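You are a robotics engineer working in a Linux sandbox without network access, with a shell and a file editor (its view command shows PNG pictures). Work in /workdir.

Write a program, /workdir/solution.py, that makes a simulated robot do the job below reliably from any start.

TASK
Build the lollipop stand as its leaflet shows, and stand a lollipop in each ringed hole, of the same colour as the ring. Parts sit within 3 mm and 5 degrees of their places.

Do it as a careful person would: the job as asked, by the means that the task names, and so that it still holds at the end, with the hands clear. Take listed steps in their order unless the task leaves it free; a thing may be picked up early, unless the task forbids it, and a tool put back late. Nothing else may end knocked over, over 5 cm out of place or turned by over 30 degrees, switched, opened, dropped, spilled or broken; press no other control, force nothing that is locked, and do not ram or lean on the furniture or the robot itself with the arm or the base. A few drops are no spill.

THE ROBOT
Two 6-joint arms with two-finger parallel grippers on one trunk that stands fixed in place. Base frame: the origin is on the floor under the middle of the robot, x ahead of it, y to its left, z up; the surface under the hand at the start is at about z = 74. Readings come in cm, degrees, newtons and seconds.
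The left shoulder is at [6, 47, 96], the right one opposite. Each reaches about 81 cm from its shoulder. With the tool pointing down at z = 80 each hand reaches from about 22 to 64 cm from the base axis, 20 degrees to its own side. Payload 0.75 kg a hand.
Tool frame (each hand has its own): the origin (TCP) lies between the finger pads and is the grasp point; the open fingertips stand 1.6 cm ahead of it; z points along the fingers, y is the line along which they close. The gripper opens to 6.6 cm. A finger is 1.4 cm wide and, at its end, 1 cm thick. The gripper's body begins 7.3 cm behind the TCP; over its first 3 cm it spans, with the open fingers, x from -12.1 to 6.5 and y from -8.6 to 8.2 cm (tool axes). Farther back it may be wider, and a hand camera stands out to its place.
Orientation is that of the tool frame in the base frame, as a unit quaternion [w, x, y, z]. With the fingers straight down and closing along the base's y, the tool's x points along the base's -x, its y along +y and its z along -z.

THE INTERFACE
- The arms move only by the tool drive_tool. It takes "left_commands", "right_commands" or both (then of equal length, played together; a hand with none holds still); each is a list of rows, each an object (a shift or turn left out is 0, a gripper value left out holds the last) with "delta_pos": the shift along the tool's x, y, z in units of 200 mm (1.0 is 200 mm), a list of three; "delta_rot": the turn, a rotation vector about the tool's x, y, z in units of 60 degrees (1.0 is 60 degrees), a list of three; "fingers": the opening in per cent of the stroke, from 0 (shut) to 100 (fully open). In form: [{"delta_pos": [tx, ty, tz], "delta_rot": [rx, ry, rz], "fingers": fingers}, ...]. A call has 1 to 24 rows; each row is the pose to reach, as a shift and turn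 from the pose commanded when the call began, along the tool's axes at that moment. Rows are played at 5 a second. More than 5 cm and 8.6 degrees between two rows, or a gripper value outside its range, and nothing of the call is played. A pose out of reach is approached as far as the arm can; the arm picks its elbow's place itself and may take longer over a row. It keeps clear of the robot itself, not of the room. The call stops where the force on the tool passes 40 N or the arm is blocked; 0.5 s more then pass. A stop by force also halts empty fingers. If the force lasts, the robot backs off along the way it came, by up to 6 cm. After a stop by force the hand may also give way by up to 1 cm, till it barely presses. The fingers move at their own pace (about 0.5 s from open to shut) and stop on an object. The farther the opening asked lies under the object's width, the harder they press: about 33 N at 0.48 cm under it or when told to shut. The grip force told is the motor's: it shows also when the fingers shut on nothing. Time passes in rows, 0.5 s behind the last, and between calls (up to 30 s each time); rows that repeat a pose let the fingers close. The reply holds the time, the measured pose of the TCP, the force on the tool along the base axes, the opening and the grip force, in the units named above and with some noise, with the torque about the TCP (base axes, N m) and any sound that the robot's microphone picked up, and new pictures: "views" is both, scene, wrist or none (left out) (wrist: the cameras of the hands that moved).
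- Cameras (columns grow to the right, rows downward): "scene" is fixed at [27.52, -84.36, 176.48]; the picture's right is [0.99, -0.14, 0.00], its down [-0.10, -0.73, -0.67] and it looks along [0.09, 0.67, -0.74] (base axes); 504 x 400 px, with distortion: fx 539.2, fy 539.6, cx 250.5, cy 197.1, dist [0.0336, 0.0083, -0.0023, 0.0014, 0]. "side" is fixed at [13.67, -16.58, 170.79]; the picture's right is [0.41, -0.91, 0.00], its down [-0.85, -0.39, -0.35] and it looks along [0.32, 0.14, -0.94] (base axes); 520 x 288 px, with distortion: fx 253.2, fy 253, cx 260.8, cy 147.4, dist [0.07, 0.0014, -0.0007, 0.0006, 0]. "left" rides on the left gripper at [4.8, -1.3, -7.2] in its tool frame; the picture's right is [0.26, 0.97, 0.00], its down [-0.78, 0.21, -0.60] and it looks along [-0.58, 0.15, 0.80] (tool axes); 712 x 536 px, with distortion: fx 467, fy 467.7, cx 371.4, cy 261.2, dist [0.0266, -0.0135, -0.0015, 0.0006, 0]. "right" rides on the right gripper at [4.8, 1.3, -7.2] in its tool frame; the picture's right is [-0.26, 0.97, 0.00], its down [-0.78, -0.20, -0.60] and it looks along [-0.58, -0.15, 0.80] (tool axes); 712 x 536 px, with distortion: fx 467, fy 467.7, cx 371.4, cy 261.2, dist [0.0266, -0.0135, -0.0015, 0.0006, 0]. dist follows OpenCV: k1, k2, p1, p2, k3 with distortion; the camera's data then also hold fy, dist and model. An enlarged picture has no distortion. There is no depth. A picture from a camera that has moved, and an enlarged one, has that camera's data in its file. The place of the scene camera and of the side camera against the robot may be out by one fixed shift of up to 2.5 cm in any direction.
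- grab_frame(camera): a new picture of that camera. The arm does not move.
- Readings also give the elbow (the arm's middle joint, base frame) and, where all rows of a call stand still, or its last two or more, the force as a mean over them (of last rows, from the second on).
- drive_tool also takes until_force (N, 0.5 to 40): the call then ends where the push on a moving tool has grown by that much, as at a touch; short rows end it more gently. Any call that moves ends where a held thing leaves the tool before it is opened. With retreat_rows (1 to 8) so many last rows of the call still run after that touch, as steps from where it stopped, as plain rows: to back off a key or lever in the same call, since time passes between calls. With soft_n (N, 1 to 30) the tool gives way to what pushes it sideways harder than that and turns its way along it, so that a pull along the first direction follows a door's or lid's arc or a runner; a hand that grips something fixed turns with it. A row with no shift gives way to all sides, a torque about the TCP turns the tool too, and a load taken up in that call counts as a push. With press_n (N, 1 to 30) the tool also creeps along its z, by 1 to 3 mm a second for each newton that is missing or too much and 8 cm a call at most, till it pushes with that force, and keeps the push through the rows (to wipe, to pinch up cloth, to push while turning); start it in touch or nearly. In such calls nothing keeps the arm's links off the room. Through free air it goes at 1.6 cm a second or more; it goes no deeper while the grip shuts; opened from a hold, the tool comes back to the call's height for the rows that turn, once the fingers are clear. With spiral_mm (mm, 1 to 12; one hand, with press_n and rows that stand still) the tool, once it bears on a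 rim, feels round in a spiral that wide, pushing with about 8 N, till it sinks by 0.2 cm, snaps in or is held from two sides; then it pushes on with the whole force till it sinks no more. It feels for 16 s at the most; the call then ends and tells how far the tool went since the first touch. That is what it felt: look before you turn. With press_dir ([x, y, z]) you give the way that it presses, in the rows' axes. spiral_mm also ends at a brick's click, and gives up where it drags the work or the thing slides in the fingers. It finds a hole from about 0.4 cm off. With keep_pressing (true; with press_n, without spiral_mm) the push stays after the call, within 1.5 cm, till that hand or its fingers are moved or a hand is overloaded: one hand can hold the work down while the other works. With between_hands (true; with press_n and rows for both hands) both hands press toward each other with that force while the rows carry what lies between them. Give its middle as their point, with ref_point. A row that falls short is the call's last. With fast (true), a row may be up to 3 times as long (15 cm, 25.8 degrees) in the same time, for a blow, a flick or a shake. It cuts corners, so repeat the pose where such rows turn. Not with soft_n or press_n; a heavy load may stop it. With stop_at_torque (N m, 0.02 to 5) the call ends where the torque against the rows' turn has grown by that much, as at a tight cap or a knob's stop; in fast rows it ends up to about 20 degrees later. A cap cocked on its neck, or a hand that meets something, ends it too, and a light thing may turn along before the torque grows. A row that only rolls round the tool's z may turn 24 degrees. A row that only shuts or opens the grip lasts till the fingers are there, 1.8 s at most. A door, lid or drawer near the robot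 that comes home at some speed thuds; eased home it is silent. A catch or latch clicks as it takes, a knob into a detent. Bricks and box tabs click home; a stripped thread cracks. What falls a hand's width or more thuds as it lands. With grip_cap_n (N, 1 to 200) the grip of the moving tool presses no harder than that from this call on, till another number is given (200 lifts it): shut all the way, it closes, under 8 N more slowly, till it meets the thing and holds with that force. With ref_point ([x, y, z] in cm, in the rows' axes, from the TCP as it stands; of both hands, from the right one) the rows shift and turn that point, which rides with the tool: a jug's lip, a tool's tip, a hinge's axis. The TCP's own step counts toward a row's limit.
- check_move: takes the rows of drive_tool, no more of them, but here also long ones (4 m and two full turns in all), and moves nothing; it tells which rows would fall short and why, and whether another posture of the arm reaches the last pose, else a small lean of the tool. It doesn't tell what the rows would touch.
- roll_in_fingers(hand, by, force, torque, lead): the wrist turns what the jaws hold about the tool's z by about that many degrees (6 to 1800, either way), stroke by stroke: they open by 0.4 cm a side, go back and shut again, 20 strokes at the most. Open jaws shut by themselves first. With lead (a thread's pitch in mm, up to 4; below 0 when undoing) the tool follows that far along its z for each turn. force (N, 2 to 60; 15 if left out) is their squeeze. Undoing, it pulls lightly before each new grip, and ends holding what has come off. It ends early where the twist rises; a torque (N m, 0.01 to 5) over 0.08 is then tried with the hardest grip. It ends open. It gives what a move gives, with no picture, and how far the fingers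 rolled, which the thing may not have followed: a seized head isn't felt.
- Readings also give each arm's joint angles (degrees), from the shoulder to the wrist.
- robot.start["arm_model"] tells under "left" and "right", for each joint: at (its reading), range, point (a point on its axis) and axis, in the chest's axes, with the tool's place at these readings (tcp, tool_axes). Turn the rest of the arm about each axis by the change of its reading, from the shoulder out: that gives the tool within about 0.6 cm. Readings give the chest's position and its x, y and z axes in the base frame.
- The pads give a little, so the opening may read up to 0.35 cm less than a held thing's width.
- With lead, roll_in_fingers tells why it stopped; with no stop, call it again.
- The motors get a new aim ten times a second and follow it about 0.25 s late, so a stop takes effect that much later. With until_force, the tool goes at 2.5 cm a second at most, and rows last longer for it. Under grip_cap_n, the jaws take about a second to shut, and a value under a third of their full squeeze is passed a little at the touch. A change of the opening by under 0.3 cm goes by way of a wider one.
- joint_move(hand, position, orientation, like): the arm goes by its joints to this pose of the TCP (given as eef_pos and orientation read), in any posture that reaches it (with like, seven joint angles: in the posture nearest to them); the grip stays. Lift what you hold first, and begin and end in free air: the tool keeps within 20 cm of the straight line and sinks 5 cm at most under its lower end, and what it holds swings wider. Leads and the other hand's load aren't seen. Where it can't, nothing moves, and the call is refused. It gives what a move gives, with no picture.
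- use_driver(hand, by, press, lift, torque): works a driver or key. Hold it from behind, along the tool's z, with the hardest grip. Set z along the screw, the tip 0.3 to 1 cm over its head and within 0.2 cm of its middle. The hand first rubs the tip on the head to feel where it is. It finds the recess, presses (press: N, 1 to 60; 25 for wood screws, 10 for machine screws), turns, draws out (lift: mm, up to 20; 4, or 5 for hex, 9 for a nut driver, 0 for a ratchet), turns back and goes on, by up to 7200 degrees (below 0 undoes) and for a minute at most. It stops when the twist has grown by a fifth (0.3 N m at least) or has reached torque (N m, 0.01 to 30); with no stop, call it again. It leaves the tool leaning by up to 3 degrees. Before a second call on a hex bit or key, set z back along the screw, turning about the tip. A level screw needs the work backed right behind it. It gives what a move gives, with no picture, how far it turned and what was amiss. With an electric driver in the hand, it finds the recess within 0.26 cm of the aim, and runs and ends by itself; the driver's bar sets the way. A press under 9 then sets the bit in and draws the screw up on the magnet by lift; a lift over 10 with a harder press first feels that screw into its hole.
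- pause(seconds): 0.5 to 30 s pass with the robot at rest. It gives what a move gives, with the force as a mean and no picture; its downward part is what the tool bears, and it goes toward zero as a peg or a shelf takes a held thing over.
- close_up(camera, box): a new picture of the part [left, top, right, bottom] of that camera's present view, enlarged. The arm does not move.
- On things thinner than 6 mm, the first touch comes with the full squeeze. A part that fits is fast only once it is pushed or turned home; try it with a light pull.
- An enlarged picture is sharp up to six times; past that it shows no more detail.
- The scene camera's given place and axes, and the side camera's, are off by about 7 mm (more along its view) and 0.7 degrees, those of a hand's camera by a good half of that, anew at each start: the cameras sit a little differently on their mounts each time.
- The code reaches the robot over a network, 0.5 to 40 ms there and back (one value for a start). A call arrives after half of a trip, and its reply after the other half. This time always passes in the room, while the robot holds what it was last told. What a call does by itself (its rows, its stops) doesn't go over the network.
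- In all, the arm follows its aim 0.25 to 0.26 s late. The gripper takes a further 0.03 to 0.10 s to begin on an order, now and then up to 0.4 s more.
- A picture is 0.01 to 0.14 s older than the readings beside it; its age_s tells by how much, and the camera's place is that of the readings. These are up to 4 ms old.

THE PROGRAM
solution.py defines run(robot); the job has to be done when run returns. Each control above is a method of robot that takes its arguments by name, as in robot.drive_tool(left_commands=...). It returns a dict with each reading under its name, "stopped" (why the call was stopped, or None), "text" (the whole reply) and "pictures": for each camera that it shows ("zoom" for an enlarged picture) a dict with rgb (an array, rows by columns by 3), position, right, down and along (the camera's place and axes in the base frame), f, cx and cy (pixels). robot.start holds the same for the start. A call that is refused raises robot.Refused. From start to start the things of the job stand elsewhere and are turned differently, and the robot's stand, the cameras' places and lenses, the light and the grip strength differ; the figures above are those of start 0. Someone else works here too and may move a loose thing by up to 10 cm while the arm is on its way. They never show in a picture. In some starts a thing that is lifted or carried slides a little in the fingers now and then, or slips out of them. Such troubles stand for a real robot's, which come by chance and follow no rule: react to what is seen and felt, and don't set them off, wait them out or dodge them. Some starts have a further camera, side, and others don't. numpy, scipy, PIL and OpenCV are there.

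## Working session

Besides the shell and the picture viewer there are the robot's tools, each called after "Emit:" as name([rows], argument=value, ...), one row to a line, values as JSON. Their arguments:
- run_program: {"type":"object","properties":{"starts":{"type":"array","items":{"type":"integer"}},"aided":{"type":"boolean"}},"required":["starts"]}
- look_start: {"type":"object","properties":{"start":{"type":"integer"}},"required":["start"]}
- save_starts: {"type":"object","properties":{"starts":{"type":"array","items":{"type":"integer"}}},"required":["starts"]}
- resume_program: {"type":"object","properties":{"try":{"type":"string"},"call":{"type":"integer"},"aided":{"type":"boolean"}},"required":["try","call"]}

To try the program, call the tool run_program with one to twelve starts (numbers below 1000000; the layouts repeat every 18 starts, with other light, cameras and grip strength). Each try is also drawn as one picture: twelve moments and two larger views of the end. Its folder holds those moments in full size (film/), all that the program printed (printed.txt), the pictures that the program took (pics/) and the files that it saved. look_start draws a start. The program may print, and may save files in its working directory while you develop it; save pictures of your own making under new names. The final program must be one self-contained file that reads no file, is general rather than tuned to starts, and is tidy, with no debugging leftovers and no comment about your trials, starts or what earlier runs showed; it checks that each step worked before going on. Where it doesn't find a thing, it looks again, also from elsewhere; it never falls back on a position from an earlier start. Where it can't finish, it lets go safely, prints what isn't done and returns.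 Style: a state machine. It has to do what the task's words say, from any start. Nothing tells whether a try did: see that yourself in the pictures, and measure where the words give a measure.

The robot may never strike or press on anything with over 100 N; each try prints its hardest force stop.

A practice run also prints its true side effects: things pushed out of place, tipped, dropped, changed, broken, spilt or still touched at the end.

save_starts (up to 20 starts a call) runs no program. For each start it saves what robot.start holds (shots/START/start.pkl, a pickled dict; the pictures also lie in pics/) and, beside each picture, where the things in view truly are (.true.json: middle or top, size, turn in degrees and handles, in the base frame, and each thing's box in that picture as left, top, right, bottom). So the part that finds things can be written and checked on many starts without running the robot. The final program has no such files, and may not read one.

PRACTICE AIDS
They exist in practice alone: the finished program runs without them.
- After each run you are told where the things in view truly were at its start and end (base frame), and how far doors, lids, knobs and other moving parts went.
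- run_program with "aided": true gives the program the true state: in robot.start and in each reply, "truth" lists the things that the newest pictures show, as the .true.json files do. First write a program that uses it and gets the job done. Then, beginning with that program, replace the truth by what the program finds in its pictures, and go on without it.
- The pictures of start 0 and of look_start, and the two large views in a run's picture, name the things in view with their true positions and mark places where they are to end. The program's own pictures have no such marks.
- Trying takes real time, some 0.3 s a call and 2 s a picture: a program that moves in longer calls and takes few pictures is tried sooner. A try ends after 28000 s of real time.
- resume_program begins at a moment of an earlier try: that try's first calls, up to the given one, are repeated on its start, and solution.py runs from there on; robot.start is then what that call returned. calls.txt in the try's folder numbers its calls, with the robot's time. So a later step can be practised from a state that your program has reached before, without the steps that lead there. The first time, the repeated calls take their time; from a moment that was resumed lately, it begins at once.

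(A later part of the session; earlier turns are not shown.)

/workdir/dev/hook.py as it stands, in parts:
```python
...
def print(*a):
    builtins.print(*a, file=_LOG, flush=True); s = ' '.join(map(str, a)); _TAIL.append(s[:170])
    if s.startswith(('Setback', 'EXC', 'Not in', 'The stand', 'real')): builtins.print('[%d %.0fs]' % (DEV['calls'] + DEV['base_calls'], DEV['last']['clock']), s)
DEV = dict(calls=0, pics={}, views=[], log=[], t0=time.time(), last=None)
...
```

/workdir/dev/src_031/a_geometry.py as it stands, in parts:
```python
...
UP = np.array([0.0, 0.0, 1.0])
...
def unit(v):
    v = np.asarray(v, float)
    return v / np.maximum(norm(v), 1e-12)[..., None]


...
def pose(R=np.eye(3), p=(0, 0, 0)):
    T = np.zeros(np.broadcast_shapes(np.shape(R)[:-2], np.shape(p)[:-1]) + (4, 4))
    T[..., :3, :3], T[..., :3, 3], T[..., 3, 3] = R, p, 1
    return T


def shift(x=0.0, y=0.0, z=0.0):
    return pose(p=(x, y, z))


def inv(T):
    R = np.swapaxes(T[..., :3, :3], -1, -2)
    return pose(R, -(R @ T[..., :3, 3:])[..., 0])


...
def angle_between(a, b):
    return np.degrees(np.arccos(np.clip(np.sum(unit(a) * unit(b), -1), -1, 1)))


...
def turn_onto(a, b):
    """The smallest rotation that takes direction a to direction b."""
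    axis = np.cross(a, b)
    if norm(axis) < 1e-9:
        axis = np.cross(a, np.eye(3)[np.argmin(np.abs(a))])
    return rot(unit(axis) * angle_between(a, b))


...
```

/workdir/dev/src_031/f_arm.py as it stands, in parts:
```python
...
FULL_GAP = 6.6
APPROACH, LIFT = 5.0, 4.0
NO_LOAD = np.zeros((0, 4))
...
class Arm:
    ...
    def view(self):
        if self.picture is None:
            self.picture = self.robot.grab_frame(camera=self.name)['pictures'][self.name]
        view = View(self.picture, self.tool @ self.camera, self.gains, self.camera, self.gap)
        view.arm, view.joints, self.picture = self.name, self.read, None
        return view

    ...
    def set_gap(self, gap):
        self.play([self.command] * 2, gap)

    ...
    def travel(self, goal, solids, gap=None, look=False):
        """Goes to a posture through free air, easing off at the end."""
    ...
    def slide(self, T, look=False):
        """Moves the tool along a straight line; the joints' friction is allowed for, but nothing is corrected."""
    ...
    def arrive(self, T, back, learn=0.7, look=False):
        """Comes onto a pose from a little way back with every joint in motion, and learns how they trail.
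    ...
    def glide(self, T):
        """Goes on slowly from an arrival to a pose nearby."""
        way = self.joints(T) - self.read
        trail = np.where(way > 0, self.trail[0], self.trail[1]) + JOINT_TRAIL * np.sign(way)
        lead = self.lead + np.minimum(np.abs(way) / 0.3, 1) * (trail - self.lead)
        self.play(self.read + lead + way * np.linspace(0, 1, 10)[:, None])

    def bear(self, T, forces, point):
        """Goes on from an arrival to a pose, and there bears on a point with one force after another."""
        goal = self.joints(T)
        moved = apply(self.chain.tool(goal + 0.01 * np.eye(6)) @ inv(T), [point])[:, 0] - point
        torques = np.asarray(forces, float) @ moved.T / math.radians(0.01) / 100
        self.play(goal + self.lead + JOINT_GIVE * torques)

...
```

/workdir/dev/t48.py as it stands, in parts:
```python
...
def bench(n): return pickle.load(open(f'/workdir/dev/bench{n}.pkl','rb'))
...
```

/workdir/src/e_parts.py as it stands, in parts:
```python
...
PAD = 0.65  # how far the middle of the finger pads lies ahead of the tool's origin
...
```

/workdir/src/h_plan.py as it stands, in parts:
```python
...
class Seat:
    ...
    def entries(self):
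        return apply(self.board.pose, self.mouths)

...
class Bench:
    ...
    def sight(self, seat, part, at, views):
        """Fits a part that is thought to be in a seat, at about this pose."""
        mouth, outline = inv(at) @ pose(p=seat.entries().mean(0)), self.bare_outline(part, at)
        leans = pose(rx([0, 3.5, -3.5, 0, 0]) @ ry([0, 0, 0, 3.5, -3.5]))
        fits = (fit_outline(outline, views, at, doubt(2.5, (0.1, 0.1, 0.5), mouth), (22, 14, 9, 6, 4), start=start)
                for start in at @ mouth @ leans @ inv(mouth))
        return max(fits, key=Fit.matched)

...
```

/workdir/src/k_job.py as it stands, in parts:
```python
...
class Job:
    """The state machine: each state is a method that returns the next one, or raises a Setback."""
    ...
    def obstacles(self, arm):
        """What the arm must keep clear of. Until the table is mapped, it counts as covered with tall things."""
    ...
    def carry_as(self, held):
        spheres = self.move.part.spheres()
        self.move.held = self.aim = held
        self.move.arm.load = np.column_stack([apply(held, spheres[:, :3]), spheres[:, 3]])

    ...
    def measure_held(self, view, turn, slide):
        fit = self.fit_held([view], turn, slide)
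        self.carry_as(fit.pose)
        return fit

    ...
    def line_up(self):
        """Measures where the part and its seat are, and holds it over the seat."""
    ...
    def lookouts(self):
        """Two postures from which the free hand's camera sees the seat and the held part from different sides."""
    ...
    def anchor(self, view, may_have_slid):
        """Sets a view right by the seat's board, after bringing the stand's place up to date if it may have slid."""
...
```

```bash
cd /workdir; cat src/f_arm.py
```

```text
# ---------------------------------------------------------------- an arm

FULL_GAP = 6.6
APPROACH, LIFT = 5.0, 4.0
NO_LOAD = np.zeros((0, 4))
# joint travel that surely gets a joint through its friction, and how far a moving joint trails its command
JOINT_SLACK = np.array([0.8, 1.4, 1.2, 1.0, 0.9, 1.0])
JOINT_TRAIL = np.array([0.22, 0.5, 0.5, 0.25, 0.35, 0.45])
# how far each joint gives way, in degrees for a newton metre, and the weights it bears at elbow, wrist and tool
JOINT_GIVE = np.array([1.0, 0.25, 0.25, 1.0, 1.2, 2.0])
WEIGHTS = np.array([6.6, 5.1, 1.7])
# how far the joints' zeros, the arm's mounting and the camera's mounting may be out
ERROR_SPREAD = np.r_[[3.0] * 6, 0.4, 0.4, 0.01, [0.4] * 3, [0.4] * 3, [0.4] * 3]


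class Setback(Exception):
    """A step did not work."""


class Arm:
    """One arm with its gripper and camera. Joint angles are as read; poses are the calibrated, true ones."""

    def __init__(self, robot, name):
        start = robot.start
        self.robot, self.name, self.other = robot, name, None
        self.side = 1 if name == 'left' else -1
        self.geometry = start['arm_model'][name], np.array(start['chest position'])
        self.nominal = Chain(*self.geometry)
        self.take(start)
        self.command, self.in_step = self.read, False
        self.told_camera = inv(self.nominal.tool(self.read)) @ told_pose(self.picture)
        self.calibrate(np.zeros(len(ERROR_SPREAD)))
        self.gains = white_balance(self.picture['rgb'])
        self.lens = View(self.picture, np.eye(4), self.gains, self.camera, FULL_GAP)
        self.trail, self.lead, self.sense = np.zeros((2, 6)), np.zeros(6), np.ones(6)
        self.load = NO_LOAD

    def calibrate(self, errors):
        self.errors = errors
        self.chain = Chain(*self.geometry, errors[:12])
        self.camera = from_twist(errors[12:]) @ self.told_camera

    def take(self, reply):
        w, x, y, z = reply[self.name + '_orientation']
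        told = pose(Rotation.from_quat([x, y, z, w]).as_matrix(), reply[self.name + '_eef_pos'])
        self.read = self.nominal.joints(told)
        self.gap, self.posture = reply[self.name + '_finger_gap'], reply[self.name + '_joint angles']
        self.force = np.array(reply[self.name + '_wrist_force'])
        self.picture = reply['pictures'].get(self.name) if reply.get('pictures') else None

    @property
    def tool(self):
        return self.chain.tool(self.read)

    def view(self):
        if self.picture is None:
            self.picture = self.robot.grab_frame(camera=self.name)['pictures'][self.name]
        view = View(self.picture, self.tool @ self.camera, self.gains, self.camera, self.gap)
        view.arm, view.joints, self.picture = self.name, self.read, None
        return view

    # -- what it can reach

    def strain(self, q):
        """How awkward a posture is: 0 at ease, infinite beyond what the arm does well."""
        room = np.minimum(q - self.chain.low, self.chain.high - q).min(-1)
        elbow, wrist = q[..., 2] - self.chain.bend, q[..., 4]
        margins = np.stack([(room - 2) / 18, (elbow - 20) / 35, (wrist - 12) / 20, (108 - wrist) / 15], -1)
        strain = np.sum(np.maximum(1 - margins, 0) ** 2, -1)
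        return np.where(np.all(margins > 0, -1), strain, np.inf)

    def spheres(self, q, gap=None, load=None):
        """Centres and radii of spheres that fill the arm and what it holds."""
        elbow, wrist, T = self.chain.links(q)
        hand = np.vstack([hand_spheres(self.gap if gap is None else gap), self.load if load is None else load])
        links = [wrist + t * (elbow - wrist) for t in (0.15, 0.3, 0.45, 0.6, 0.8, 1.0)]
        links += [elbow + t * (self.chain.shoulder - elbow) for t in (0.2, 0.4, 0.6)]
        centres = np.concatenate([apply(T, hand[:, :3]), np.stack(links, -2)], -2)
        return centres, np.r_[hand[:, 3], [4.5] * len(links)]

    def solid(self, q=None):
        """The arm as an obstacle to the other one."""
        return Cloud(*self.spheres(self.read if q is None else q))

    def rate(self, poses, solids, gap=None, load=None):
        """Joint angles, strain and clearance for tool poses."""
        q = self.chain.joints(poses)
        strain = self.strain(q)
        room = np.full(strain.shape, -np.inf)
        within = np.isfinite(strain)
        if within.any():
            room[within] = clearance(*self.spheres(q[within], gap, load), solids)
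        return q, strain, room

    def access(self, poses, solids, gap, least=0.1):
        """The cost of using tool poses, coming along the fingers and going straight up; infinite where it can't."""
        costs = np.zeros(poses.shape[:-2])
        for weight, back, up in ((1, 0, 0), (0.3, APPROACH, 0), (0.3, 0, LIFT), (0.1, APPROACH / 2, 0)):
            left = np.isfinite(costs)
            _, strain, room = self.rate(shift(z=up) @ poses[left] @ shift(z=-back), solids, gap, NO_LOAD)
            costs[left] += weight * np.where(room > least, strain + 2 * np.clip(1 - room, 0, 1) ** 2, np.inf)
        return costs

    def cheapest(self, poses, costs, solids, gap):
        """The least sum of the given cost and that of access, and the index of the pose that has it."""
        bounds = (costs + self.strain(self.chain.joints(poses))).ravel()
        order, best = np.argsort(bounds), (np.inf, 0)
        for first in range(0, min(len(order), 6000), 150):
            batch = order[first:first + 150]
            if not bounds[batch[0]] < best[0]:
                break
            sums = costs.ravel()[batch] + self.access(poses.reshape(-1, 4, 4)[batch], solids, gap)
            best = min(best, (sums.min(), batch[np.argmin(sums)]))
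        return best[0], np.unravel_index(best[1], costs.shape)

    # -- moving

    def order_for(self, q):
        """The tool pose to command so that the joints, sagging under the arm's weight, come to rest at q."""
        elbow, wrist, T = self.nominal.links(q[..., None, :] + 0.01 * np.eye(7, 6))
        energy = np.stack([elbow[..., 2], wrist[..., 2], T[..., 2, 3]], -1) @ WEIGHTS / 100
        return self.nominal.tool(q + JOINT_GIVE * (energy[..., :6] - energy[..., 6:]) / math.radians(0.01))

    def divide(self, path, step=4.2, turn=7.5):
        """The joint path after its first point, cut into pieces short enough for a row."""
        pieces = []
        for a, b in zip(path, path[1:]):
            count = 1
            while True:
                T = self.nominal.tool(np.linspace(a, b, count + 1))
                twists = to_twist(inv(T[:-1]) @ T[1:])
                excess = max(norm(twists[:, :3]).max() / turn, norm(twists[:, 3:]).max() / step,
                             np.abs(b - a).max() / count / 12)
                if excess <= 1:
                    break
                count = math.ceil(count * excess)
            pieces.extend(np.linspace(a, b, count + 1)[1:])
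        return np.array(pieces)

    def play(self, path, gap=None, look=False):
        """Commands the joints along a path; a stop on the way is a setback."""
        steps = self.divide([self.command, *path])
        for first in range(0, len(steps), 24):
            part = steps[first:first + 24]
            twists = to_twist(inv(self.order_for(self.command)) @ self.order_for(part))
            rows = [{'delta_pos': (x[3:] / 20).tolist(), 'delta_rot': (x[:3] / 60).tolist()} for x in twists]
            if gap is not None:
                rows[0]['fingers'] = float(np.clip(100 * gap / FULL_GAP, 0, 100))
            views = 'wrist' if look and first + 24 >= len(steps) else 'none'
            reply = self.call(self.robot.drive_tool, **{self.name + '_commands': rows}, views=views)
            stopped = reply['stopped'] or (np.abs(part[-1] - self.read).max() > 12 and 'it fell short')
            self.command = part[-1]
            if stopped or 'out of reach' in reply['text']:
                self.command, self.in_step = self.read, False
            if stopped:
                raise Setback(f'the {self.name} arm stopped ({stopped})')

    def call(self, control, **arguments):
        try:
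            reply = control(**arguments)
        except self.robot.Refused as refusal:
            raise Setback(f'a move of the {self.name} arm was refused ({refusal})') from None
        self.take(reply)
        self.other.take(reply)
        return reply

    def set_gap(self, gap):
        self.play([self.command] * 2, gap)

    def get_in_step(self):
        """At first and after a stop the commanded pose is uncertain; a joint move sets it anew."""
        T = self.order_for(self.read)
        x, y, z, w = Rotation.from_matrix(T[:3, :3]).as_quat()
        self.command = self.read
        self.call(self.robot.joint_move, hand=self.name, position=T[:3, 3].tolist(), orientation=[w, x, y, z],
                  like=list(self.posture))
        self.in_step = True

    def route(self, goal, solids, gap):
        """A joint path to the goal that keeps clear of the solids, lifting the hand on the way where needed."""
        def tightness(path):
            """By how much a path lacks the room that is wished for; infinite if it would touch something."""
            q = np.vstack([path[0], self.divide(path, 2.0, 6.0)])
            centres, radii = self.spheres(q, gap)
            room = clearance(centres, radii, solids)
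            way = np.r_[0, np.cumsum(norm(np.diff(centres[:, 0], axis=0)))]
            wished = np.minimum(np.minimum(room[0] + 0.15 * way, room[-1] + 0.15 * (way[-1] - way)) - 0.4, 2.5)
            within = np.all((q[1:] > self.chain.low + 1) & (q[1:] < self.chain.high - 1)) and q[1:, 4].min() > 8
            return np.max(wished - room) if within and np.all(room > np.minimum(wished, 0.3)) else np.inf

        def lifted(q, height):
            raised = self.chain.joints(shift(z=height) @ self.chain.tool(q))
            near = np.isfinite(self.strain(raised)) and np.abs(raised - q).max() < 60
            return raised if near else q + height * np.array([0, -1.3, 0.4, 0, 0, 0])

        def paths():
            yield [goal]
            for a, b in sorted(itertools.product((0, 4, 9, 16, 25), repeat=2), key=sum)[1:]:
                yield [lifted(self.command, a), lifted(goal, b), goal]
            for _ in range(150):
                a, b = lifted(self.command, chance.uniform(0, 20)), lifted(goal, chance.uniform(0, 20))
                yield [a, (a + b) / 2 + chance.normal([0, -20, 10, 0, 0, 0], [15, 12, 15, 20, 10, 30]), b, goal]

        chance, tried = np.random.default_rng(0), []
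        for path in paths():
            tried.append((tightness([self.command, *path]), path))
            if tried[-1][0] <= 0:
                break
        lack, path = min(tried, key=lambda entry: entry[0])
        if not np.isfinite(lack):
            raise Setback(f'the {self.name} arm has no clear way')
        return path

    def travel(self, goal, solids, gap=None, look=False):
        """Goes to a posture through free air, easing off at the end."""
        steps = self.divide([self.command, *self.route(goal, solids, max(self.gap, gap or 0))])
        last = steps[-1] - (steps[-2] if len(steps) > 1 else self.command)
        self.play([*steps[:-1], *(steps[-1] - last * share for share in (0.35, 0.1, 0))], gap, look)
        if not self.in_step:
            self.get_in_step()
            self.play([goal] * 2, look=look)

    def joints(self, T):
        q = self.chain.joints(T)
        if not np.all((q > self.chain.low + 1) & (q < self.chain.high - 1)) or q[..., 4].min() < 6:
            raise Setback(f'a pose is out of the reach of the {self.name} arm')
        return q

    def slide(self, T, look=False):
        """Moves the tool along a straight line; the joints' friction is allowed for, but nothing is corrected."""
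        count = max(2, math.ceil(norm(T[:3, 3] - self.tool[:3, 3])))
        q = self.joints(np.array([blend(self.tool, T, t) for t in np.linspace(0, 1, count + 1)]))
        if np.abs(np.diff(q, axis=0)).max() > 40:
            raise Setback(f'the wrist of the {self.name} arm would flip')
        lead = JOINT_TRAIL * np.clip((q[-1] - q[0]) / 0.5, -1, 1)
        self.play([*(q[1:] + lead), q[-1] + lead], look=look)

    def arrive(self, T, back, learn=0.7, look=False):
        """Comes onto a pose from a little way back with every joint in motion, and learns how they trail.

        Returns whether it is in free air there; if not, it stops pressing on what it touches.
        """
        goal = self.joints(T)
        way = self.joints(pose(p=back) @ T) - goal
        self.sense = np.where(np.abs(way) > 0.2, np.sign(way), self.sense)
        side = (self.sense > 0).astype(int), np.arange(6)
        self.lead = self.trail[side] - self.sense * JOINT_TRAIL
        shares = np.array([(1, 1), (1, 1), (1, 1), (0.9, 0.5), (0.6, 0.2), (0.3, 0.07), (0.1, 0.02), (0, 0)])
        self.play(goal + self.lead + shares @ [way, self.sense * JOINT_SLACK], look=look)
        is_free, miss = norm(self.force) < 12, norm(self.tool[:3, 3] - T[:3, 3])
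        if not is_free:
            self.play([self.read] * 2, look=look)
        if miss > 1.2:
            raise Setback(f'something holds up the {self.name} hand')
        step = learn * is_free * np.clip(goal - self.read, -0.7, 0.7)
        self.trail[side] = np.clip(self.trail[side] + step, -1.5, 1.5)
        return is_free

    def glide(self, T):
        """Goes on slowly from an arrival to a pose nearby."""
        way = self.joints(T) - self.read
        trail = np.where(way > 0, self.trail[0], self.trail[1]) + JOINT_TRAIL * np.sign(way)
        lead = self.lead + np.minimum(np.abs(way) / 0.3, 1) * (trail - self.lead)
        self.play(self.read + lead + way * np.linspace(0, 1, 10)[:, None])

    def bear(self, T, forces, point):
        """Goes on from an arrival to a pose, and there bears on a point with one force after another."""
        goal = self.joints(T)
        moved = apply(self.chain.tool(goal + 0.01 * np.eye(6)) @ inv(T), [point])[:, 0] - point
        torques = np.asarray(forces, float) @ moved.T / math.radians(0.01) / 100
        self.play(goal + self.lead + JOINT_GIVE * torques)

    def pictures(self, poses, points):
        """For each tool pose and point, whether it is in the picture beside the open fingers."""
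        return self.lens.sample(self.lens.pixels(apply(inv(poses @ self.camera), points)))[1]

    def share_shown(self, poses, points, solids):
        """For each tool pose, the share of the points that its picture would show past the solids."""
        return np.mean(is_in_sight((poses @ self.camera)[:, :3, 3], points, solids) & self.pictures(poses, points), 1)

    def viewpoints(self, target, distance, leans, rolls=(0, 180)):
        """Tool poses from which the camera looks at the target."""
        ahead = heading(target - self.chain.shoulder)
        R = tool_axes(*grid(ahead + np.arange(-75, 76, 15), leans, rolls))
        sight = self.camera[:3, :3] @ unit([0, -0.12, 1])
        return pose(R, target - R @ (self.camera[:3, 3] + distance * sight))
```

```bash
cd /workdir; cat src/e_parts.py
```

```text
# ---------------------------------------------------------------- the parts

TABLE = 74.0
RING_RADIUS = 1.35
PAD = 0.65  # how far the middle of the finger pads lies ahead of the tool's origin
SPINS = pose(rz(np.arange(0, 360, 10)))


def rod_edges(name, cue, eye, radius, low, high, count, ends):
    """The silhouette of a rod along z: its two sides and the named ends."""
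    axes = rz(heading(eye))
    spread = math.degrees(math.acos(min(radius / max(norm(eye[:2]), 1e-6), 1)))
    edges, count = [], math.ceil(count * min(1.3 * norm(unit(eye)[:2]), 1))
    for side in (-1, 1):
        outward = axes @ rz(side * spread)[:, 0]
        edges.append(line_edge(name, cue, radius * outward + low * UP, radius * outward + high * UP, outward, count))
    for z, sense in ((low, -1), (high, 1)):
        if z in ends:
            span = (spread, 360 - spread) if (eye[2] - z) * sense > 0 else (-spread, spread)
            edges.append(arc_edge(ends[z], cue, z * UP, radius, round(4 + 12 * radius), axes, span))
            edges[-1].outward = edges[-1].outward + sense * UP
    return edges


def passes_rod(eye, points, radius, low, high):
    """Whether the lines of sight to the points go through a rod along z."""
    rays = points - eye
    limits = np.sort((np.array([low, high]) - eye[2]) / (rays[:, 2:] + 1e-9), 1)
    nearest = -rays[:, :2] @ eye[:2] / (np.sum(rays[:, :2] ** 2, 1) + 1e-9)
    return norm(eye[:2] + rays[:, :2] * np.clip(nearest, *limits.T)[:, None]) < radius


def pitch(direction):
    """How far a direction in the tool frame is turned from the fingers toward the side that the camera looks at."""
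    return np.degrees(np.arctan2(-direction[..., 0], direction[..., 2]))


@dataclass
class Hold:
    """A way to hold a part."""
    points: list  # where the pads may take it
    width: float
    opening: float
    cost: float = 0.0
    skew: float = 3.5  # how far the closing line may be from square
    depth: float = PAD  # how far ahead of the tool's origin the point lies
    banks: tuple = (0,)  # how the closing line may slope
    for_seat: bool = True

    @property
    def release(self):
        return self.width + 1.1

    def is_filled(self, gap):
        return max(self.width - 0.6, 0.08) < gap < self.width + 0.4


class Part:
    """A thing on the table: where it is, how it looks, the room that it takes and how it is held.

    `turns` leave it the same, and `resting` is how it lies on a level. It goes into its seat by `depth`,
    of which it may slide the last `drop` by itself. With `telling` outline points in view, it should be seen.
    """
    blocks, holds, turns, depth, drop, resting, telling = (), (), np.eye(4)[None], 0.0, 0.0, None, 100
    pushes = ((1, 0), (2, 1.5), (5, 2))  # downward and wiggling forces with which it is coaxed home

    def __init__(self, name):
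        self.name, self.pose = name, None

    def skew(self, closing):
        """How far a closing line, given in the part's frame, is from square to its faces."""
        return 90 - np.abs(90 - angle_between(closing, (1, 0, 0)))

    def grips(self, at, hold):
        """Its poses in the tool frame for all the ways to take it by a hold."""
        level_axis = at[:3, np.argmin(np.abs(at[2, :2]))]
        azimuth, lean, bank = grid(heading(level_axis) + np.arange(0, 360, 10), np.arange(-72, 73, 4), hold.banks)
        R = np.swapaxes(tool_axes(azimuth, lean, 180) @ rx(bank), 1, 2) @ at[:3, :3]
        R = R[self.skew(R[:, 1]) < hold.skew]
        return np.concatenate([pose(R, hold.depth * UP - R @ point) for point in np.array(hold.points)])

    def settled(self, helds, hold):
        """Its poses in the tool frame once the fingers have shut on it."""
        return helds

    def refit(self, views, guess, covariance, hinge):
        """Fits the part near a guess; it may have swung about the z axis of a hinge."""
        swings = range(-18, 19, 6)
        fits = [fit_outline(self.outline, views, guess, covariance, (16, 10, 6, 4, 3), start=start)
                for start in hinge @ pose(rz(swings)) @ inv(hinge) @ guess]
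        return fits[np.argmax([fit.matched() - 0.15 * abs(swing) for fit, swing in zip(fits, swings)])]

    def is_located(self, fit):
        """Whether a fit tells its pose well enough to take it."""
        return self.is_seen(fit)

    def solids(self, at=None):
        return [block(self.pose if at is None else at, *sizes) for sizes in self.blocks]

    def spheres(self):
        """Spheres (x, y, z, radius) that stand for the part while it is carried."""
        rows = []
        for *spans, radius in self.blocks:
            size = max(radius, 0.7)
            inset = size - radius
            steps = [np.linspace(a + inset, b - inset, math.ceil((b - a) / 2.5) + 1) if b - a > 2 * inset
                     else [(a + b) / 2] for a, b in spans]
            rows += [(*point, size) for point in itertools.product(*steps)]
        return np.array(rows)


class Board(Part):
    """A drilled board; its frame lies in the middle of the top, x toward the back, y to the left."""
    size, rings, holes = (), {}, ()

    def __init__(self, name):
        super().__init__(name)
        x, y = self.size[0] / 2, self.size[1] / 2
        self.blocks = (((-x, x), (-y, y), (-self.size[2], 0), 0.0),)
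        self.edges = [arc_edge(colour, colour, np.r_[xy, 0], RING_RADIUS, 36) for colour, xy in self.rings.items()]
        for s in (-1, 1):
            self.edges.append(line_edge('rim', 'light', (s * x, -y, 0), (s * x, y, 0), (s, 0, 0), 40))
            self.edges.append(line_edge('rim', 'light', (-x, s * y, 0), (x, s * y, 0), (0, s, 0), round(4 * x)))

    def outline(self, eye):
        return self.edges

    def landmarks(self):
        return apply(self.pose, np.vstack([edge.points[::12] for edge in self.edges]))

    def is_seen(self, fit):
        return (fit.matched(*self.rings) > 40 and fit.share(*self.rings) > 0.5
                and fit.matched('rim') > 20 and fit.share('rim') > 0.4)


class Base(Board):
    size = (12.0, 22.0, 2.6)
    rings = {'orange': (-3.7, -7.5), 'green': (-3.7, -2.5), 'yellow': (-3.7, 2.5), 'red': (-3.7, 7.5)}
    holes = ((3.5, 8.6), (3.5, -8.6))


class Shelf(Board):
    size = (4.8, 20.4, 1.8)
    rings = {'pink': (-0.8, -5.0), 'blue': (-0.8, 0.0), 'purple': (-0.8, 5.0)}
    holes = ((0.0, 8.6), (0.0, -8.6))
    slot = (1.5, 0.0)
    depth, resting = 1.5, shift(z=1.8)
    holds = [Hold([(0, y, -0.55) for y in (0, -2.5, 2.5, -5, 5)], 4.8, opening, cost)
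             for opening, cost in ((6.4, 0), (5.5, 1.5))]

    def grip_cost(self, held):
        return (norm(held[:, :3, 3] - PAD * UP) / 3.5) ** 2 + (pitch(-held[:, :3, 2]) / 50) ** 2


class Rod(Part):
    """A part that is round about its z axis."""
    turns, telling = SPINS, 50

    def skew(self, closing):
        return np.abs(90 - angle_between(closing, UP))


class Post(Rod):
    """A rod with a pin at each end; its frame lies in its middle, z along it."""
    radius, half, pin_radius, pin = 1.0, 3.5, 0.5, 1.5
    blocks = (((0, 0), (0, 0), (-2.8, 2.8), 1.05), ((0, 0), (0, 0), (-4.6, 4.6), 0.5))
    depth, resting, turns = 1.5, pose(ry(90), UP), np.concatenate([SPINS, SPINS @ pose(rx(180))])
    holds = [Hold([(0, 0, 2.0), (0, 0, -2.0)], 2.0, opening, cost) for opening, cost in ((3.7, 0), (2.7, 1.5))]

    def grip_cost(self, held):
        return ((pitch(held[:, :3, 3] - PAD * UP) - 20) / 70) ** 2

    def outline(self, eye):
        end = self.half + self.pin - 0.05
        body = rod_edges('body', 'wood', eye, self.radius, -self.half, self.half, 24,
                         {-self.half: 'shoulder', self.half: 'shoulder'})
        pins = rod_edges('pin', 'wood', eye, self.pin_radius, self.half, end, 6, {end: 'pin'})
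        pins += rod_edges('pin', 'wood', eye, self.pin_radius, -end, -self.half, 6, {-end: 'pin'})
        return ([edge.without(passes_rod(eye, edge.points, self.pin_radius + 0.1, -end, end)) for edge in body]
                + [edge.without(passes_rod(eye, edge.points, self.radius + 0.1, -self.half, self.half))
                   for edge in pins])

    def is_seen(self, fit):
        return fit.matched() > 20 and fit.share() > 0.45


class Sign(Part):
    """A printed panel with a tab below; its frame lies in the middle of the panel's lower edge, x toward the back."""
    half_width, height, half_tab, tab, half_thickness = 7.0, 10.6, 3.0, 1.7, 0.15
    blocks = (((0, 0), (-6.9, 6.9), (0.1, 10.5), 0.15), ((0, 0), (-2.9, 2.9), (-1.6, 0), 0.15))
    depth, drop, pushes = 1.45, 0.2, ((0, 0), (1, 1), (3, 1.5))
    holds = [Hold([(0, y, 8.6) for y in (0, -2.5, 2.5, -5, 5)], 0.3, 4.5)]
    straddle = Hold([(0, y, 10.0) for y in (0, -2.5, 2.5)], 0.3, 5.0)

    def grip_cost(self, held):
        return ((pitch(-held[:, :3, 2]) - 20) / 70) ** 2 + (apply(inv(held), [PAD * UP])[:, 0, 1] / 4) ** 2

    def outline(self, eye):
        w, h, t, d = self.half_width, self.height, self.half_tab, -self.tab
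        lines = [('top', (-w, h), (w, h), (0, 1), 40), ('tab', (-t, d), (t, d), (0, -1), 18)]
        for s in (-1, 1):
            lines += [('side', (s * w, 0), (s * w, h), (s, 0), 30), ('foot', (s * t, 0), (s * w, 0), (0, -1), 12),
                      ('tab', (s * t, d), (s * t, 0), (s, 0), 5)]
        edges = []
        for name, a, b, outward, count in lines:
            facing = (eye[1:] - a) @ outward > 0
            x = self.half_thickness * np.sign(eye[0]) * (-1 if facing else 1)
            edges.append(line_edge(name, 'print', (x, *a), (x, *b), (x, *outward), count))
        return edges

    def is_seen(self, fit):
        return fit.matched() > 40 and fit.share('top', 'side', 'foot') > 0.4


class Lollipop(Rod):
    """Its frame lies in the middle of the head, z pointing away from the stick."""
    radius, stick_radius, neck, length = 1.36, 0.19, 2.6, 7.5
    blocks = (((0, 0), (0, 0), (0, 0), 1.35), ((0, 0), (0, 0), (-7.3, -2), 0.25))
    depth, drop, resting, pushes = 1.45, 0.3, pose(ry(-81.2), 1.35 * UP), ((0, 0), (0, 1))
    holds = [Hold([(0, 0, 0)], 2.64, 4.3, 0, 42), Hold([(0, 0, 0)], 2.64, 3.3, 1.5, 42),
             Hold([(0, 0, 0)], 2.64, 3.3, 2.5, 50, 0.9, (0, -12, 12), False),
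             Hold([(0, 0, z) for z in (-3.3, -4.4, -5.5)], 0.38, 1.4, 2.5, 4, 1.1, (0, -8, 8, -16, 16), False),
             Hold([(0, 0, z) for z in (-3.8, -5.2)], 0.38, 2.6, 4, 46, 1.1, (0, -10, 10), False)]
    straddle = Hold([], 2.64, 3.0)

    def __init__(self, colour):
        super().__init__(colour + ' lollipop')
        self.colour = colour

    def grip_cost(self, held):
        """The hand's own camera has to see the tip, between the fingers and past the head."""
        angle, skew = pitch(-held[:, :3, 2]), np.abs(held[:, 1, 2])
        return np.where((angle > 58) & (angle < 100) & (skew < 0.2), ((angle - 74) / 16) ** 2 + (skew / 0.15) ** 2, np.inf)

    def settled(self, helds, hold):
        """Pads that shut on the stick turn it square."""
        if hold.width > 1:
            return helds
        along = unit(helds[..., :3, 2] * [1, 0, 1])
        across = np.broadcast_to((0, 1, 0), along.shape)
        point = inv(helds)[..., 2, :] @ (0, 0, hold.depth, 1)
        R = np.stack([np.cross(across, along), across, along], -1)
        return pose(R, hold.depth * UP - along * point[..., None])

    def rolled(self, way):
        """Its pose after its head is pushed along the table; the tip trails."""
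        stick = -self.length * self.pose[:3, 2]
        return pose(rz(heading(stick - way) - heading(stick)) @ self.pose[:3, :3], self.pose[:3, 3] + way)

    def sink(self, solids):
        """Lets the stick of a lying lollipop come down until it meets the table or one of the solids."""
        head, stick = self.pose[:3, 3], -self.pose[:3, 2]
        for angle in np.arange(angle_between(stick, -UP), 45, -0.5):
            lower = pose(rz(heading(stick)) @ ry(-angle), head)
            points = apply(lower, np.outer(np.linspace(-2, -self.length, 20), UP))
            if points[-1, 2] < TABLE + self.stick_radius or clearance(points, 0, solids) <= 0:
                break
            self.pose = lower

    def head_outline(self, eye):
        share = min(self.radius ** 2 / (eye @ eye), 0.9)
        return [arc_edge('head', self.colour, eye * share, self.radius * math.sqrt(1 - share), 48,
                         turn_onto(UP, unit(eye)))]

    def outline(self, eye):
        head = self.head_outline(eye)[0]
        stick = rod_edges('stick', 'plain', eye, self.stick_radius, -self.length, -self.neck - 0.2, 20,
                          {-self.length: 'tip'})
        return [head.without(head.points[:, 2] < -0.8 * self.radius),
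                *(edge.without(self.is_covered(eye, edge.points)) for edge in stick)]

    def is_covered(self, eye, points):
        """Whether the head or the wrapper's neck lies on the lines of sight to the points."""
        behind_head = norm(np.cross(unit(points - eye), eye)) < self.radius + 0.05
        return behind_head | passes_rod(eye, points, 0.5, -self.neck, -1)

    def stick_evidence(self, views, head, directions, margin):
        """How well the pictures show a coloured neck, and a stick, that go from the head in each direction."""
        steps = np.r_[1.8, 2.2, np.linspace(3.0, 7.0, 9), [self.length] * 3]
        beyond = np.r_[np.zeros(12), margin, 2 * margin]
        weights = np.array([[1, 1] + [0] * 12, [0, 0] + [1] * 9 + [2, -2, -1]]).T
        total, count = np.array([0.5, 0]), np.array([1, 3])
        for view in views:
            eye = view.at[:3, 3]
            points = head + directions[:, None] * steps[:, None]
            across = unit(np.cross(directions, head - eye))[:, None]
            points += np.cross(unit(points - eye), across) * beyond[:, None]
            (middle, seen), *sides = (view.colours_at(points + k * margin * across) for k in (0, -1, 1))
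            evidence = np.clip(np.minimum(*(stands_out(middle, side, 'plain') for side, _ in sides)), 0, 1)
            evidence[:, :2] = likeness(*hue_saturation(middle[:, :2]), self.colour)
            seen &= norm(np.cross(unit(points - eye), head - eye)) > self.radius + 0.1
            total = total + (evidence * seen) @ weights
            count = count + seen @ np.maximum(weights, 0)
        return (total / count).T

    def refit(self, views, guess, covariance, hinge):
        """Fits the head, then the stick. On the table the stick keeps its slope, which one view does not tell."""
        asides = np.stack(grid((0, -1.3, 1.3), (0, -1.3, 1.3), [0]), -1) @ views[0].at[:3, :3].T
        fits = (fit_outline(self.head_outline, views, guess, covariance, (28, 16, 9, 5, 3), start=start)
                for start in pose(p=asides) @ guess)
        fit = max(fits, key=Fit.matched)
        if self.is_standing():
            return fit
        head, stick, play = fit.pose[:3, 3], -guess[:3, 2], 8 if self.pose is None else 0
        across = unit(np.cross(hinge[:3, 2], stick))
        swing, sway = grid(np.arange(-36, 36.1, 0.75), np.arange(-play, play + 0.1, 0.5))
        directions = (rz(swing) @ ry(sway))[..., 0] @ np.array([stick, across, np.cross(stick, across)])
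        scores = self.stick_evidence(views, head, directions, 0.33)[1] - (swing / 120) ** 2 - (sway / 25) ** 2
        guess = pose(turn_onto(stick, directions[np.argmax(scores)]) @ guess[:3, :3], head)
        covariance = doubt((0.1 + play / 4, 0.1 + play / 4, 2), 0.04, pose(guess[:3, :3].T @ hinge[:3, :3]))
        whole = fit_outline(self.outline, views, guess, covariance, (5, 4, 3))
        return whole if self.is_located(whole) else fit

    def is_seen(self, fit, least_share=0.45):
        return fit.matched('head') > 12 and max(fit.share('head'), fit.share('stick')) > least_share

    def is_located(self, fit):
        return self.is_seen(fit) and (self.is_standing() or fit.matched('stick') >= 12)

    def is_standing(self):
        return self.pose is not None and self.pose[2, 2] > 0.9
```

```bash
cd /workdir; cat dev/e10.py; cat dev/hook.py; cat dev/stop2.py; cat dev/resume.py; cat dev/build.sh; grep '^>>' runs/038_start145/log.txt | head -60
```

```text
def head_of(job, w):
    m = job.move; views = [m.arm.view(), w.view()]
    for v in views:
        try: job.anchor(v, False)
        except Setback: pass
    home = job.bench.home(m.seat)
    fit = job.bench.sight(m.seat, m.part, home, views)
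    L = inv(home) @ fit.pose
    return fit, '(%5.2f %5.2f %5.2f|%4.1f %4.1f)' % (*L[:3, 3], *np.degrees(L[:2, 2]))

def still(arm, n=2, fingers=None, **kw):
    rows = [{'delta_pos': [0, 0, 0]} for _ in range(n)]
    if fingers is not None: rows[0]['fingers'] = 100 * fingers / FULL_GAP
    return arm.call(arm.robot.drive_tool, **{arm.name + '_commands': rows}, views='none', **kw)

def experiment(job):
    m = job.move; arm, part = m.arm, m.part; w = arm.other
    DEV['loud'] = 0
    R = arm.tool[:3, :3].copy(); spin = inv(job.bench.home(m.seat)) @ m.goal
    q = job.lookouts()[0]
    w.travel(q, job.obstacles(w), FULL_GAP)
    for i, (az, tilt, off, late) in enumerate(VARIANTS):
        arm.slide(shift(z=3) @ arm.tool, look=True)
        job.measure_held(arm.view(), (2, 4, 2), (0.3, 0.1, 0.3))
        u = rz(heading(R[:, 2]) + az)[:, 0]; mouth = m.seat.entries()[0]
        m.goal = pose(p=mouth) @ pose(rot(tilt * np.cross(UP, u))) @ pose(p=-mouth) @ job.bench.home(m.seat) @ spin
        job.tries = 0; job.line_up()
        mouth = m.seat.entries().mean(0); tool = m.goal @ inv(job.aim)
        arm.arrive(shift(z=part.depth - 0.4) @ tool, 1.5 * UP, learn=0)
        arm.bear(shift(z=part.depth / 3) @ tool, np.zeros((2, 3)), mouth)
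        arm.bear(shift(z=0.05) @ tool, np.zeros((2, 3)), mouth)
        arm.glide(pose(p=off * u) @ shift(z=0.05) @ tool)
        notes = ['u', u[:2], tilt, off, late, 'off', job.offsets().ravel(), 'held', head_of(job, w)[1]]
        arm.load = NO_LOAD; part.pose = m.goal
        still(arm, fingers=2.8); notes += ['cage', head_of(job, w)[1]]
        if late: arm.glide(pose(p=late * u) @ arm.tool)
        arm.set_gap(m.hold.release)
        T0 = arm.tool
        arm.glide(T0 @ shift(z=-2)); arm.slide(T0 @ shift(z=-APPROACH), look=True)
        fit, s = head_of(job, w)
        print('>>', i, *notes, 'away', s)
        Rt = turn_onto(UP, fit.pose[:3, 2]) @ R
        tool = pose(Rt, fit.pose[:3, 3] - Rt @ (PAD * UP))
        arm.arrive(tool, -2.5 * tool[:3, 2])
        arm.set_gap(0)
        part.pose = None
        held = inv(arm.tool) @ fit.pose
        held[:3, :3] = turn_onto(m.held[:3, 2], held[:3, 2]) @ m.held[:3, :3]; held[1, 3] = 0
        job.carry_as(held)
def dev_fix(job):
    Job.work = lambda self, state: experiment(self)
    DEV['job'] = job
VARIANTS = [(180, 1.5, 0.25, 0), (90, 1.5, 0.25, 0), (-90, 1.5, 0.25, 0), (0, 1.5, 0.25, 0)] * 4


# ================================================================ development hook
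import pickle, time, traceback, os, sys
np.set_printoptions(precision=2, suppress=True, linewidth=220)
import builtins
_LOG = open('log.txt', 'w'); _TAIL = []
def print(*a):
    builtins.print(*a, file=_LOG, flush=True); s = ' '.join(map(str, a)); _TAIL.append(s[:170])
    if s.startswith(('Setback', 'EXC', 'Not in', 'The stand', 'real')): builtins.print('[%d %.0fs]' % (DEV['calls'] + DEV['base_calls'], DEV['last']['clock']), s)
DEV = dict(calls=0, pics={}, views=[], log=[], t0=time.time(), last=None)
class Tap:
    def __init__(self, robot):
        self._robot = robot; self.Refused = robot.Refused; self.start = robot.start
        self._note(self.start)
    def _note(self, r):
        if 'clock' in r: DEV['last'] = r
        if r.get('truth'): DEV['truth'] = r['truth']
        for c, p in (r.get('pictures') or {}).items():
            p['id'] = (c, DEV['pics'].get(c, 0)); DEV['pics'][c] = p['id'][1] + 1
    def __getattr__(self, name):
        f = getattr(self._robot, name)
        def call(**kw):
            r = f(**kw); DEV['calls'] += 1; self._note(r)
            DEV['log'].append((DEV['calls'], name, kw, {k: v for k, v in r.items() if k not in ('pictures', 'text')}))
            for k in r:
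                if 'reach' in k or k == 'heard' or 'short' in k: print('  !!', DEV['calls'] + DEV['base_calls'], k, r[k])
            return r
        return call
_view_init = View.__init__
def _init(self, picture, at, gains=None, mount=None, gap=None):
    _view_init(self, picture, at, gains, mount, gap)
    self.id, self.gains, self.call = picture.get('id'), gains, DEV['calls']
    DEV['views'].append(self)
    for v in DEV['views'][:-4]:
        if not getattr(v, 'kept', 0) and sys.getrefcount(v) < 5: v.rgb = v.clear = v.tint = None
View.__init__ = _init
def _dump():
    pickle.dump([dict(id=v.id, at=v.at, gains=v.gains, mount=v.mount, gap=v.gap, arm=v.arm, joints=v.joints, call=v.call) for v in DEV['views']], open('views.pkl', 'wb'))
    pickle.dump(DEV['log'], open('log.pkl', 'wb'))
_run = run
def run(robot):
    try:
        (dev_run if 'dev_run' in globals() else _run)(Tap(robot))
    except Exception:
        print('EXCEPTION', ''.join(traceback.format_exc().splitlines(True)[-5:]))
    finally:
        _dump(); builtins.print('filled', sum(s.part is not None for s in DEV['job'].bench.seats)); print('real %.0f s, cpu %.0f s' % (time.time() - DEV['t0'], time.process_time()))

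import io, base64, zlib
class _P(pickle.Pickler):
    def persistent_id(self, o):
        if isinstance(o, Tap): return ('robot',)
        if isinstance(o, View): return ('none',)
        if isinstance(o, dict) and o and all(isinstance(v, tuple) and len(v) == 2 and getattr(v[1], 'ndim', 0) == 3 for v in o.values()): return ('none',)
        if o is NOT_FOUND: return ('class', 'NOT_FOUND')
        if isinstance(o, type) and globals().get(o.__name__) is o: return ('class', o.__name__)
        if o is NO_MOVE: return ('class', 'NO_MOVE')
        if isinstance(o, dict) and 'rgb' in o: return ('none',)
class _U(pickle.Unpickler):
    def persistent_load(self, p):
        return self.robot if p[0] == 'robot' else globals()[p[1]] if p[0] == 'class' else None
def _thaw(data, robot):
    u = _U(io.BytesIO(zlib.decompress(data))); u.robot = robot
    return u.load()
def _freeze(job, name):
    f = io.BytesIO(); _P(f).dump((job, name)); return zlib.compress(f.getvalue())
DEV['states'] = []; DEV['fits'] = []; DEV['base_calls'] = 0
def _wrap_state(name):
    f = getattr(Job, name)
    def state(self):
        DEV['job'] = self
        m = self.move; k = DEV['calls'] + DEV['base_calls']
        DEV['states'].append((k, name, _freeze(self, name)))
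        print('[%d %.0fs] %s' % (k, DEV['last']['clock'], name), (m.part.name, m.arm.name, round(float(m.cost), 1), 'seat' if m.seat else m.goal[:2, 3], m.action + str(round(m.sweep, 1)) if m.action != 'grasp' else 'h%d' % m.part.holds.index(m.hold)) if name == 'approach' else '')
        if DEV.get('halt') or DEV.get('stop') and DEV['stop'](self, name): DEV['halt'] = 1; return None
        out = f(self)
        if name == 'find_parts': print('   ', '; '.join('%s %s' % (p.name.split()[0], 'MISSING' if p.pose is None else p.pose[:3, 3].round(1)) for p in self.bench.parts if self.bench.is_loose(p)))
        return out
    state.__name__ = name
    setattr(Job, name, state)
for _n in 'find_base calibrate_arms survey find_parts choose approach nudge straighten grasp carry lay_down line_up insert release check recover regain inspect finish'.split():
    if hasattr(Job, _n): _wrap_state(_n)
def _logged(f):
    def g(outline, views, guess, *a, **k):
        DEV['depth'] = DEV.get('depth', 0) + 1
        try: F = f(outline, views, guess, *a, **k)
        finally: DEV['depth'] -= 1
        if not DEV['depth'] and DEV['states'] and DEV['states'][-1][1] not in ('find_base', 'calibrate_arms', 'find_parts', 'survey'):
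            o = getattr(outline, '__self__', None)
            if o is None: o = dict(zip(outline.__code__.co_freevars, (c.cell_contents for c in outline.__closure__))).get('part')
            DEV['fits'].append(dict(call=DEV['calls'] + DEV['base_calls'], state=DEV['states'][-1][1], kind=type(o).__name__, name=getattr(o, 'name', '?'), views=[(v.id, v.at) for v in views], guess=guess, pose=F.pose, counts=F.counts))
            d = to_twist(inv(guess) @ F.pose)
            if DEV.get('loud', 1): print('     fit%d' % (len(DEV['fits']) - 1), getattr(o, 'name', '?'), 'turn', d[:3].round(1), 'move', F.pose[:3, 3] - guess[:3, 3], ' '.join('%s %d/%d' % (n, c[2], c[1]) for n, c in sorted(F.counts.items()) if c[1]))
        return F
    return g
fit_outline = _logged(fit_outline)
for _c in (Part, Lollipop):
    _c.refit = (lambda f: lambda self, *a: _logged(lambda o, *b: f(self, *b))(self.outline, *a))(_c.refit)
Bench.sight = (lambda f: lambda self, seat, part, at, views: _logged(lambda o, *b: f(self, seat, part, at, views))(part.outline, views, at))(Bench.sight)
dev_print = print
def dev_note(job, what):
    m = job.move; a = m.arm; r = DEV['last']; d = to_twist(inv(m.goal) @ a.tool @ job.aim)
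    print('    ', what, 'off', job.offsets().ravel(), 'turn', (m.goal[:3, :3] @ d[:3]).round(1), 'F', r[a.name + '_wrist_force'], 'dq', a.command - a.read, 'gap', a.gap)
_play = Arm.play
def _play_logged(self, path, *a, **k):
    try: return _play(self, path, *a, **k)
    finally: DEV['log'][-1][3]['cmd'] = (self.name, self.command, self.read)
Arm.play = _play_logged
_dump0 = _dump
def _dump():
    _dump0(); pickle.dump(DEV['states'], open('states.pkl', 'wb')); pickle.dump(DEV['fits'], open('fits.pkl', 'wb'))
def dev_print(*a):
    if a[0].strip() != '?': print(*a)

def _stop(job, name):
    DEV['rec'] = DEV.get('rec', 0) + (name == 'recover')
    return DEV['rec'] >= 9
DEV['stop'] = _stop
"""usage: resume.py RUN:CALL[:state] ... [extra dev files]: builds solution.py so that it goes on from those moments"""
import sys,pickle,base64,subprocess,glob
extra=[a for a in sys.argv[1:] if a.endswith('.py')]; L=[]
for a in sys.argv[1:]:
    if a in extra: continue
    run,call,*name=a.split(':'); call=int(call)
    S=[s for s in pickle.load(open(f'/workdir/runs/{run}/states.pkl','rb')) if s[0]==call and (not name or name[0]==s[1])][0]
    L.append((call,base64.b64encode(S[2]))); print('resumes at',run,S[:2])
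open('/workdir/dev/_resume.py','w').write(f'''
def dev_run(robot):
    def miss(item):
        job = item[1][0]
        return sum(norm(a.nominal.tool(a.read)[:3, 3] - robot.start[a.name + '_eef_pos']) for a in job.arms)
    DEV['base_calls'], (job, name) = min([(c, _thaw(base64.b64decode(d), robot)) for c, d in {L!r}], key=miss)
    for a in job.arms:
        a.lens = View(robot.grab_frame(camera=a.name)['pictures'][a.name], np.eye(4), a.gains, a.camera, FULL_GAP)
    if 'dev_fix' in globals(): dev_fix(job)
    job.work(getattr(job, name))
''')
subprocess.run(['/workdir/dev/build.sh','dev/_resume.py',*extra])
#!/bin/sh
# usage: build.sh [final | extra files]
cd /workdir
if [ "$1" = final ]; then cat src/*.py > solution.py; else cat src/*.py dev/hook.py "$@" > solution.py; fi
python3 -m py_compile solution.py
>> 0 u [-0.98  0.19] 1.5 0.25 0 off [-0.27  0.1   0.1 ] held (-0.10 -0.02  0.01|-0.9 -0.5) cage (-0.53  0.05 -0.11|-4.3  0.2) away (-0.66  0.12 -0.00|-5.7  0.9)
>> 1 u [0.19 0.98] 1.5 0.25 0 off [0.02 0.17 0.1 ] held ( 0.09  0.18 -0.00| 1.0  1.0) cage ( 0.20  0.36  0.02| 1.5  2.9) away ( 0.18  0.37  0.03| 1.3  3.0)
>> 2 u [-0.19 -0.98] 1.5 0.25 0 off [ 0.15 -0.1   0.09] held ( 0.02 -0.21  0.01|-0.2 -1.4) cage ( 0.00 -0.32  0.02|-0.3 -2.5) away ( 0.00 -0.42  0.02|-0.3 -3.2)
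>> 3 u [ 0.98 -0.19] 1.5 0.25 0 off [ 0.27 -0.09  0.4 ] held ( 0.24 -0.05  0.33| 1.8 -0.1) cage ( 0.53 -0.13  0.03| 4.1 -1.0) away ( 0.53 -0.22 -0.00| 4.2 -1.7)
>> 4 u [-0.98  0.19] 1.5 0.25 0 off [-0.09  0.07  0.13] held (-0.16  0.02  0.04|-1.3 -0.1) cage ( 0.26 -0.06  0.04| 1.7 -0.6) away ( 0.29 -0.14  0.01| 2.0 -1.2)
>> 5 u [0.19 0.98] 1.5 0.25 0 off [-0.01  0.15  0.12] held ( 0.08  0.17  0.01| 0.5  1.1) cage ( 0.22  0.32 -0.00| 1.7  2.7) away ( 0.23  0.42  0.01| 1.6  3.5)
>> 6 u [-0.19 -0.98] 1.5 0.25 0 off [ 0.13 -0.16  0.09] held ( 0.04 -0.23  0.00|-0.1 -1.7) cage (-0.22 -0.44 -0.00|-2.1 -3.7) away (-0.34 -0.55 -0.01|-3.1 -4.7)
```

```bash
cd /workdir; cat > dev/e11.py <<'EOF'
def head_of(job, w):
    m = job.move; views = [m.arm.view(), w.view()]
    for v in views:
        try: job.anchor(v, False)
        except Setback: pass
    home = job.bench.home(m.seat)
    fit = job.bench.sight(m.seat, m.part, home, views)
    L = inv(home) @ fit.pose
    return fit, '(%5.2f %5.2f %5.2f|%4.1f)' % (*L[:3, 3], angle_between(L[:3, 2], UP))

def experiment(job):
    m = job.move; arm, part = m.arm, m.part; w = arm.other
    DEV['loud'] = 0
    R = arm.tool[:3, :3].copy(); spin = inv(job.bench.home(m.seat)) @ m.goal
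    q = job.lookouts()[0]
    w.travel(q, job.obstacles(w), FULL_GAP)
    for i, (drop, a, b) in enumerate(VARIANTS):
        arm.slide(pose(p=3 * (arm.tool @ m.held)[:3, 2]) @ arm.tool, look=True)
        job.measure_held(arm.view(), (2, 4, 2), (0.3, 0.1, 0.3))
        m.goal = job.bench.home(m.seat) @ spin
        job.tries = 0; job.line_up()
        mouth = m.seat.entries().mean(0); tool = m.goal @ inv(job.aim)
        arm.arrive(shift(z=part.depth - 0.4) @ tool, 1.5 * UP, learn=0)
        arm.bear(shift(z=part.depth / 3 + drop) @ tool, np.zeros((2, 3)), mouth)
        arm.bear(shift(z=drop) @ tool, np.zeros((2, 3)), mouth)
        notes = [drop, a, b]
        arm.load = NO_LOAD; part.pose = m.goal
        arm.set_gap(3.0); notes += ['cage', head_of(job, w)[1]]
        c = unit(tool[:3, 1] * [1, 1, 0]); c = c * np.sign(c @ m.seat.board.pose[:3, 1])
        tool = shift(z=arm.tool[2, 3] - tool[2, 3]) @ tool
        for way in (a + 0.15, -b - 0.15):
            arm.glide(pose(p=way * c) @ tool)
            notes += ['%.2f' % ((arm.tool[:3, 3] - tool[:3, 3]) @ c - way), head_of(job, w)[1]]
        arm.set_gap(m.hold.release)
        T0 = arm.tool
        arm.glide(T0 @ shift(z=-2)); arm.slide(T0 @ shift(z=-APPROACH), look=True)
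        fit, s = head_of(job, w)
        print('>>', i, *notes, 'away', s)
        Rt = turn_onto(UP, fit.pose[:3, 2]) @ R
        tool = pose(Rt, fit.pose[:3, 3] - Rt @ (PAD * UP))
        arm.arrive(tool, -2.5 * tool[:3, 2])
        arm.set_gap(0)
        part.pose = None
        held = inv(arm.tool) @ fit.pose
        held[:3, :3] = turn_onto(m.held[:3, 2], held[:3, 2]) @ m.held[:3, :3]; held[1, 3] = 0
        job.carry_as(held)
def dev_fix(job):
    Job.work = lambda self, state: experiment(self)
    DEV['job'] = job
VARIANTS = [(0.3, 0.5, 0.3), (0.15, 0.5, 0.3)] * 6
EOF
python3 dev/resume.py 033_start145:168:release dev/e11.py
```

```text
resumes at 033_start145 (168, 'release')
```

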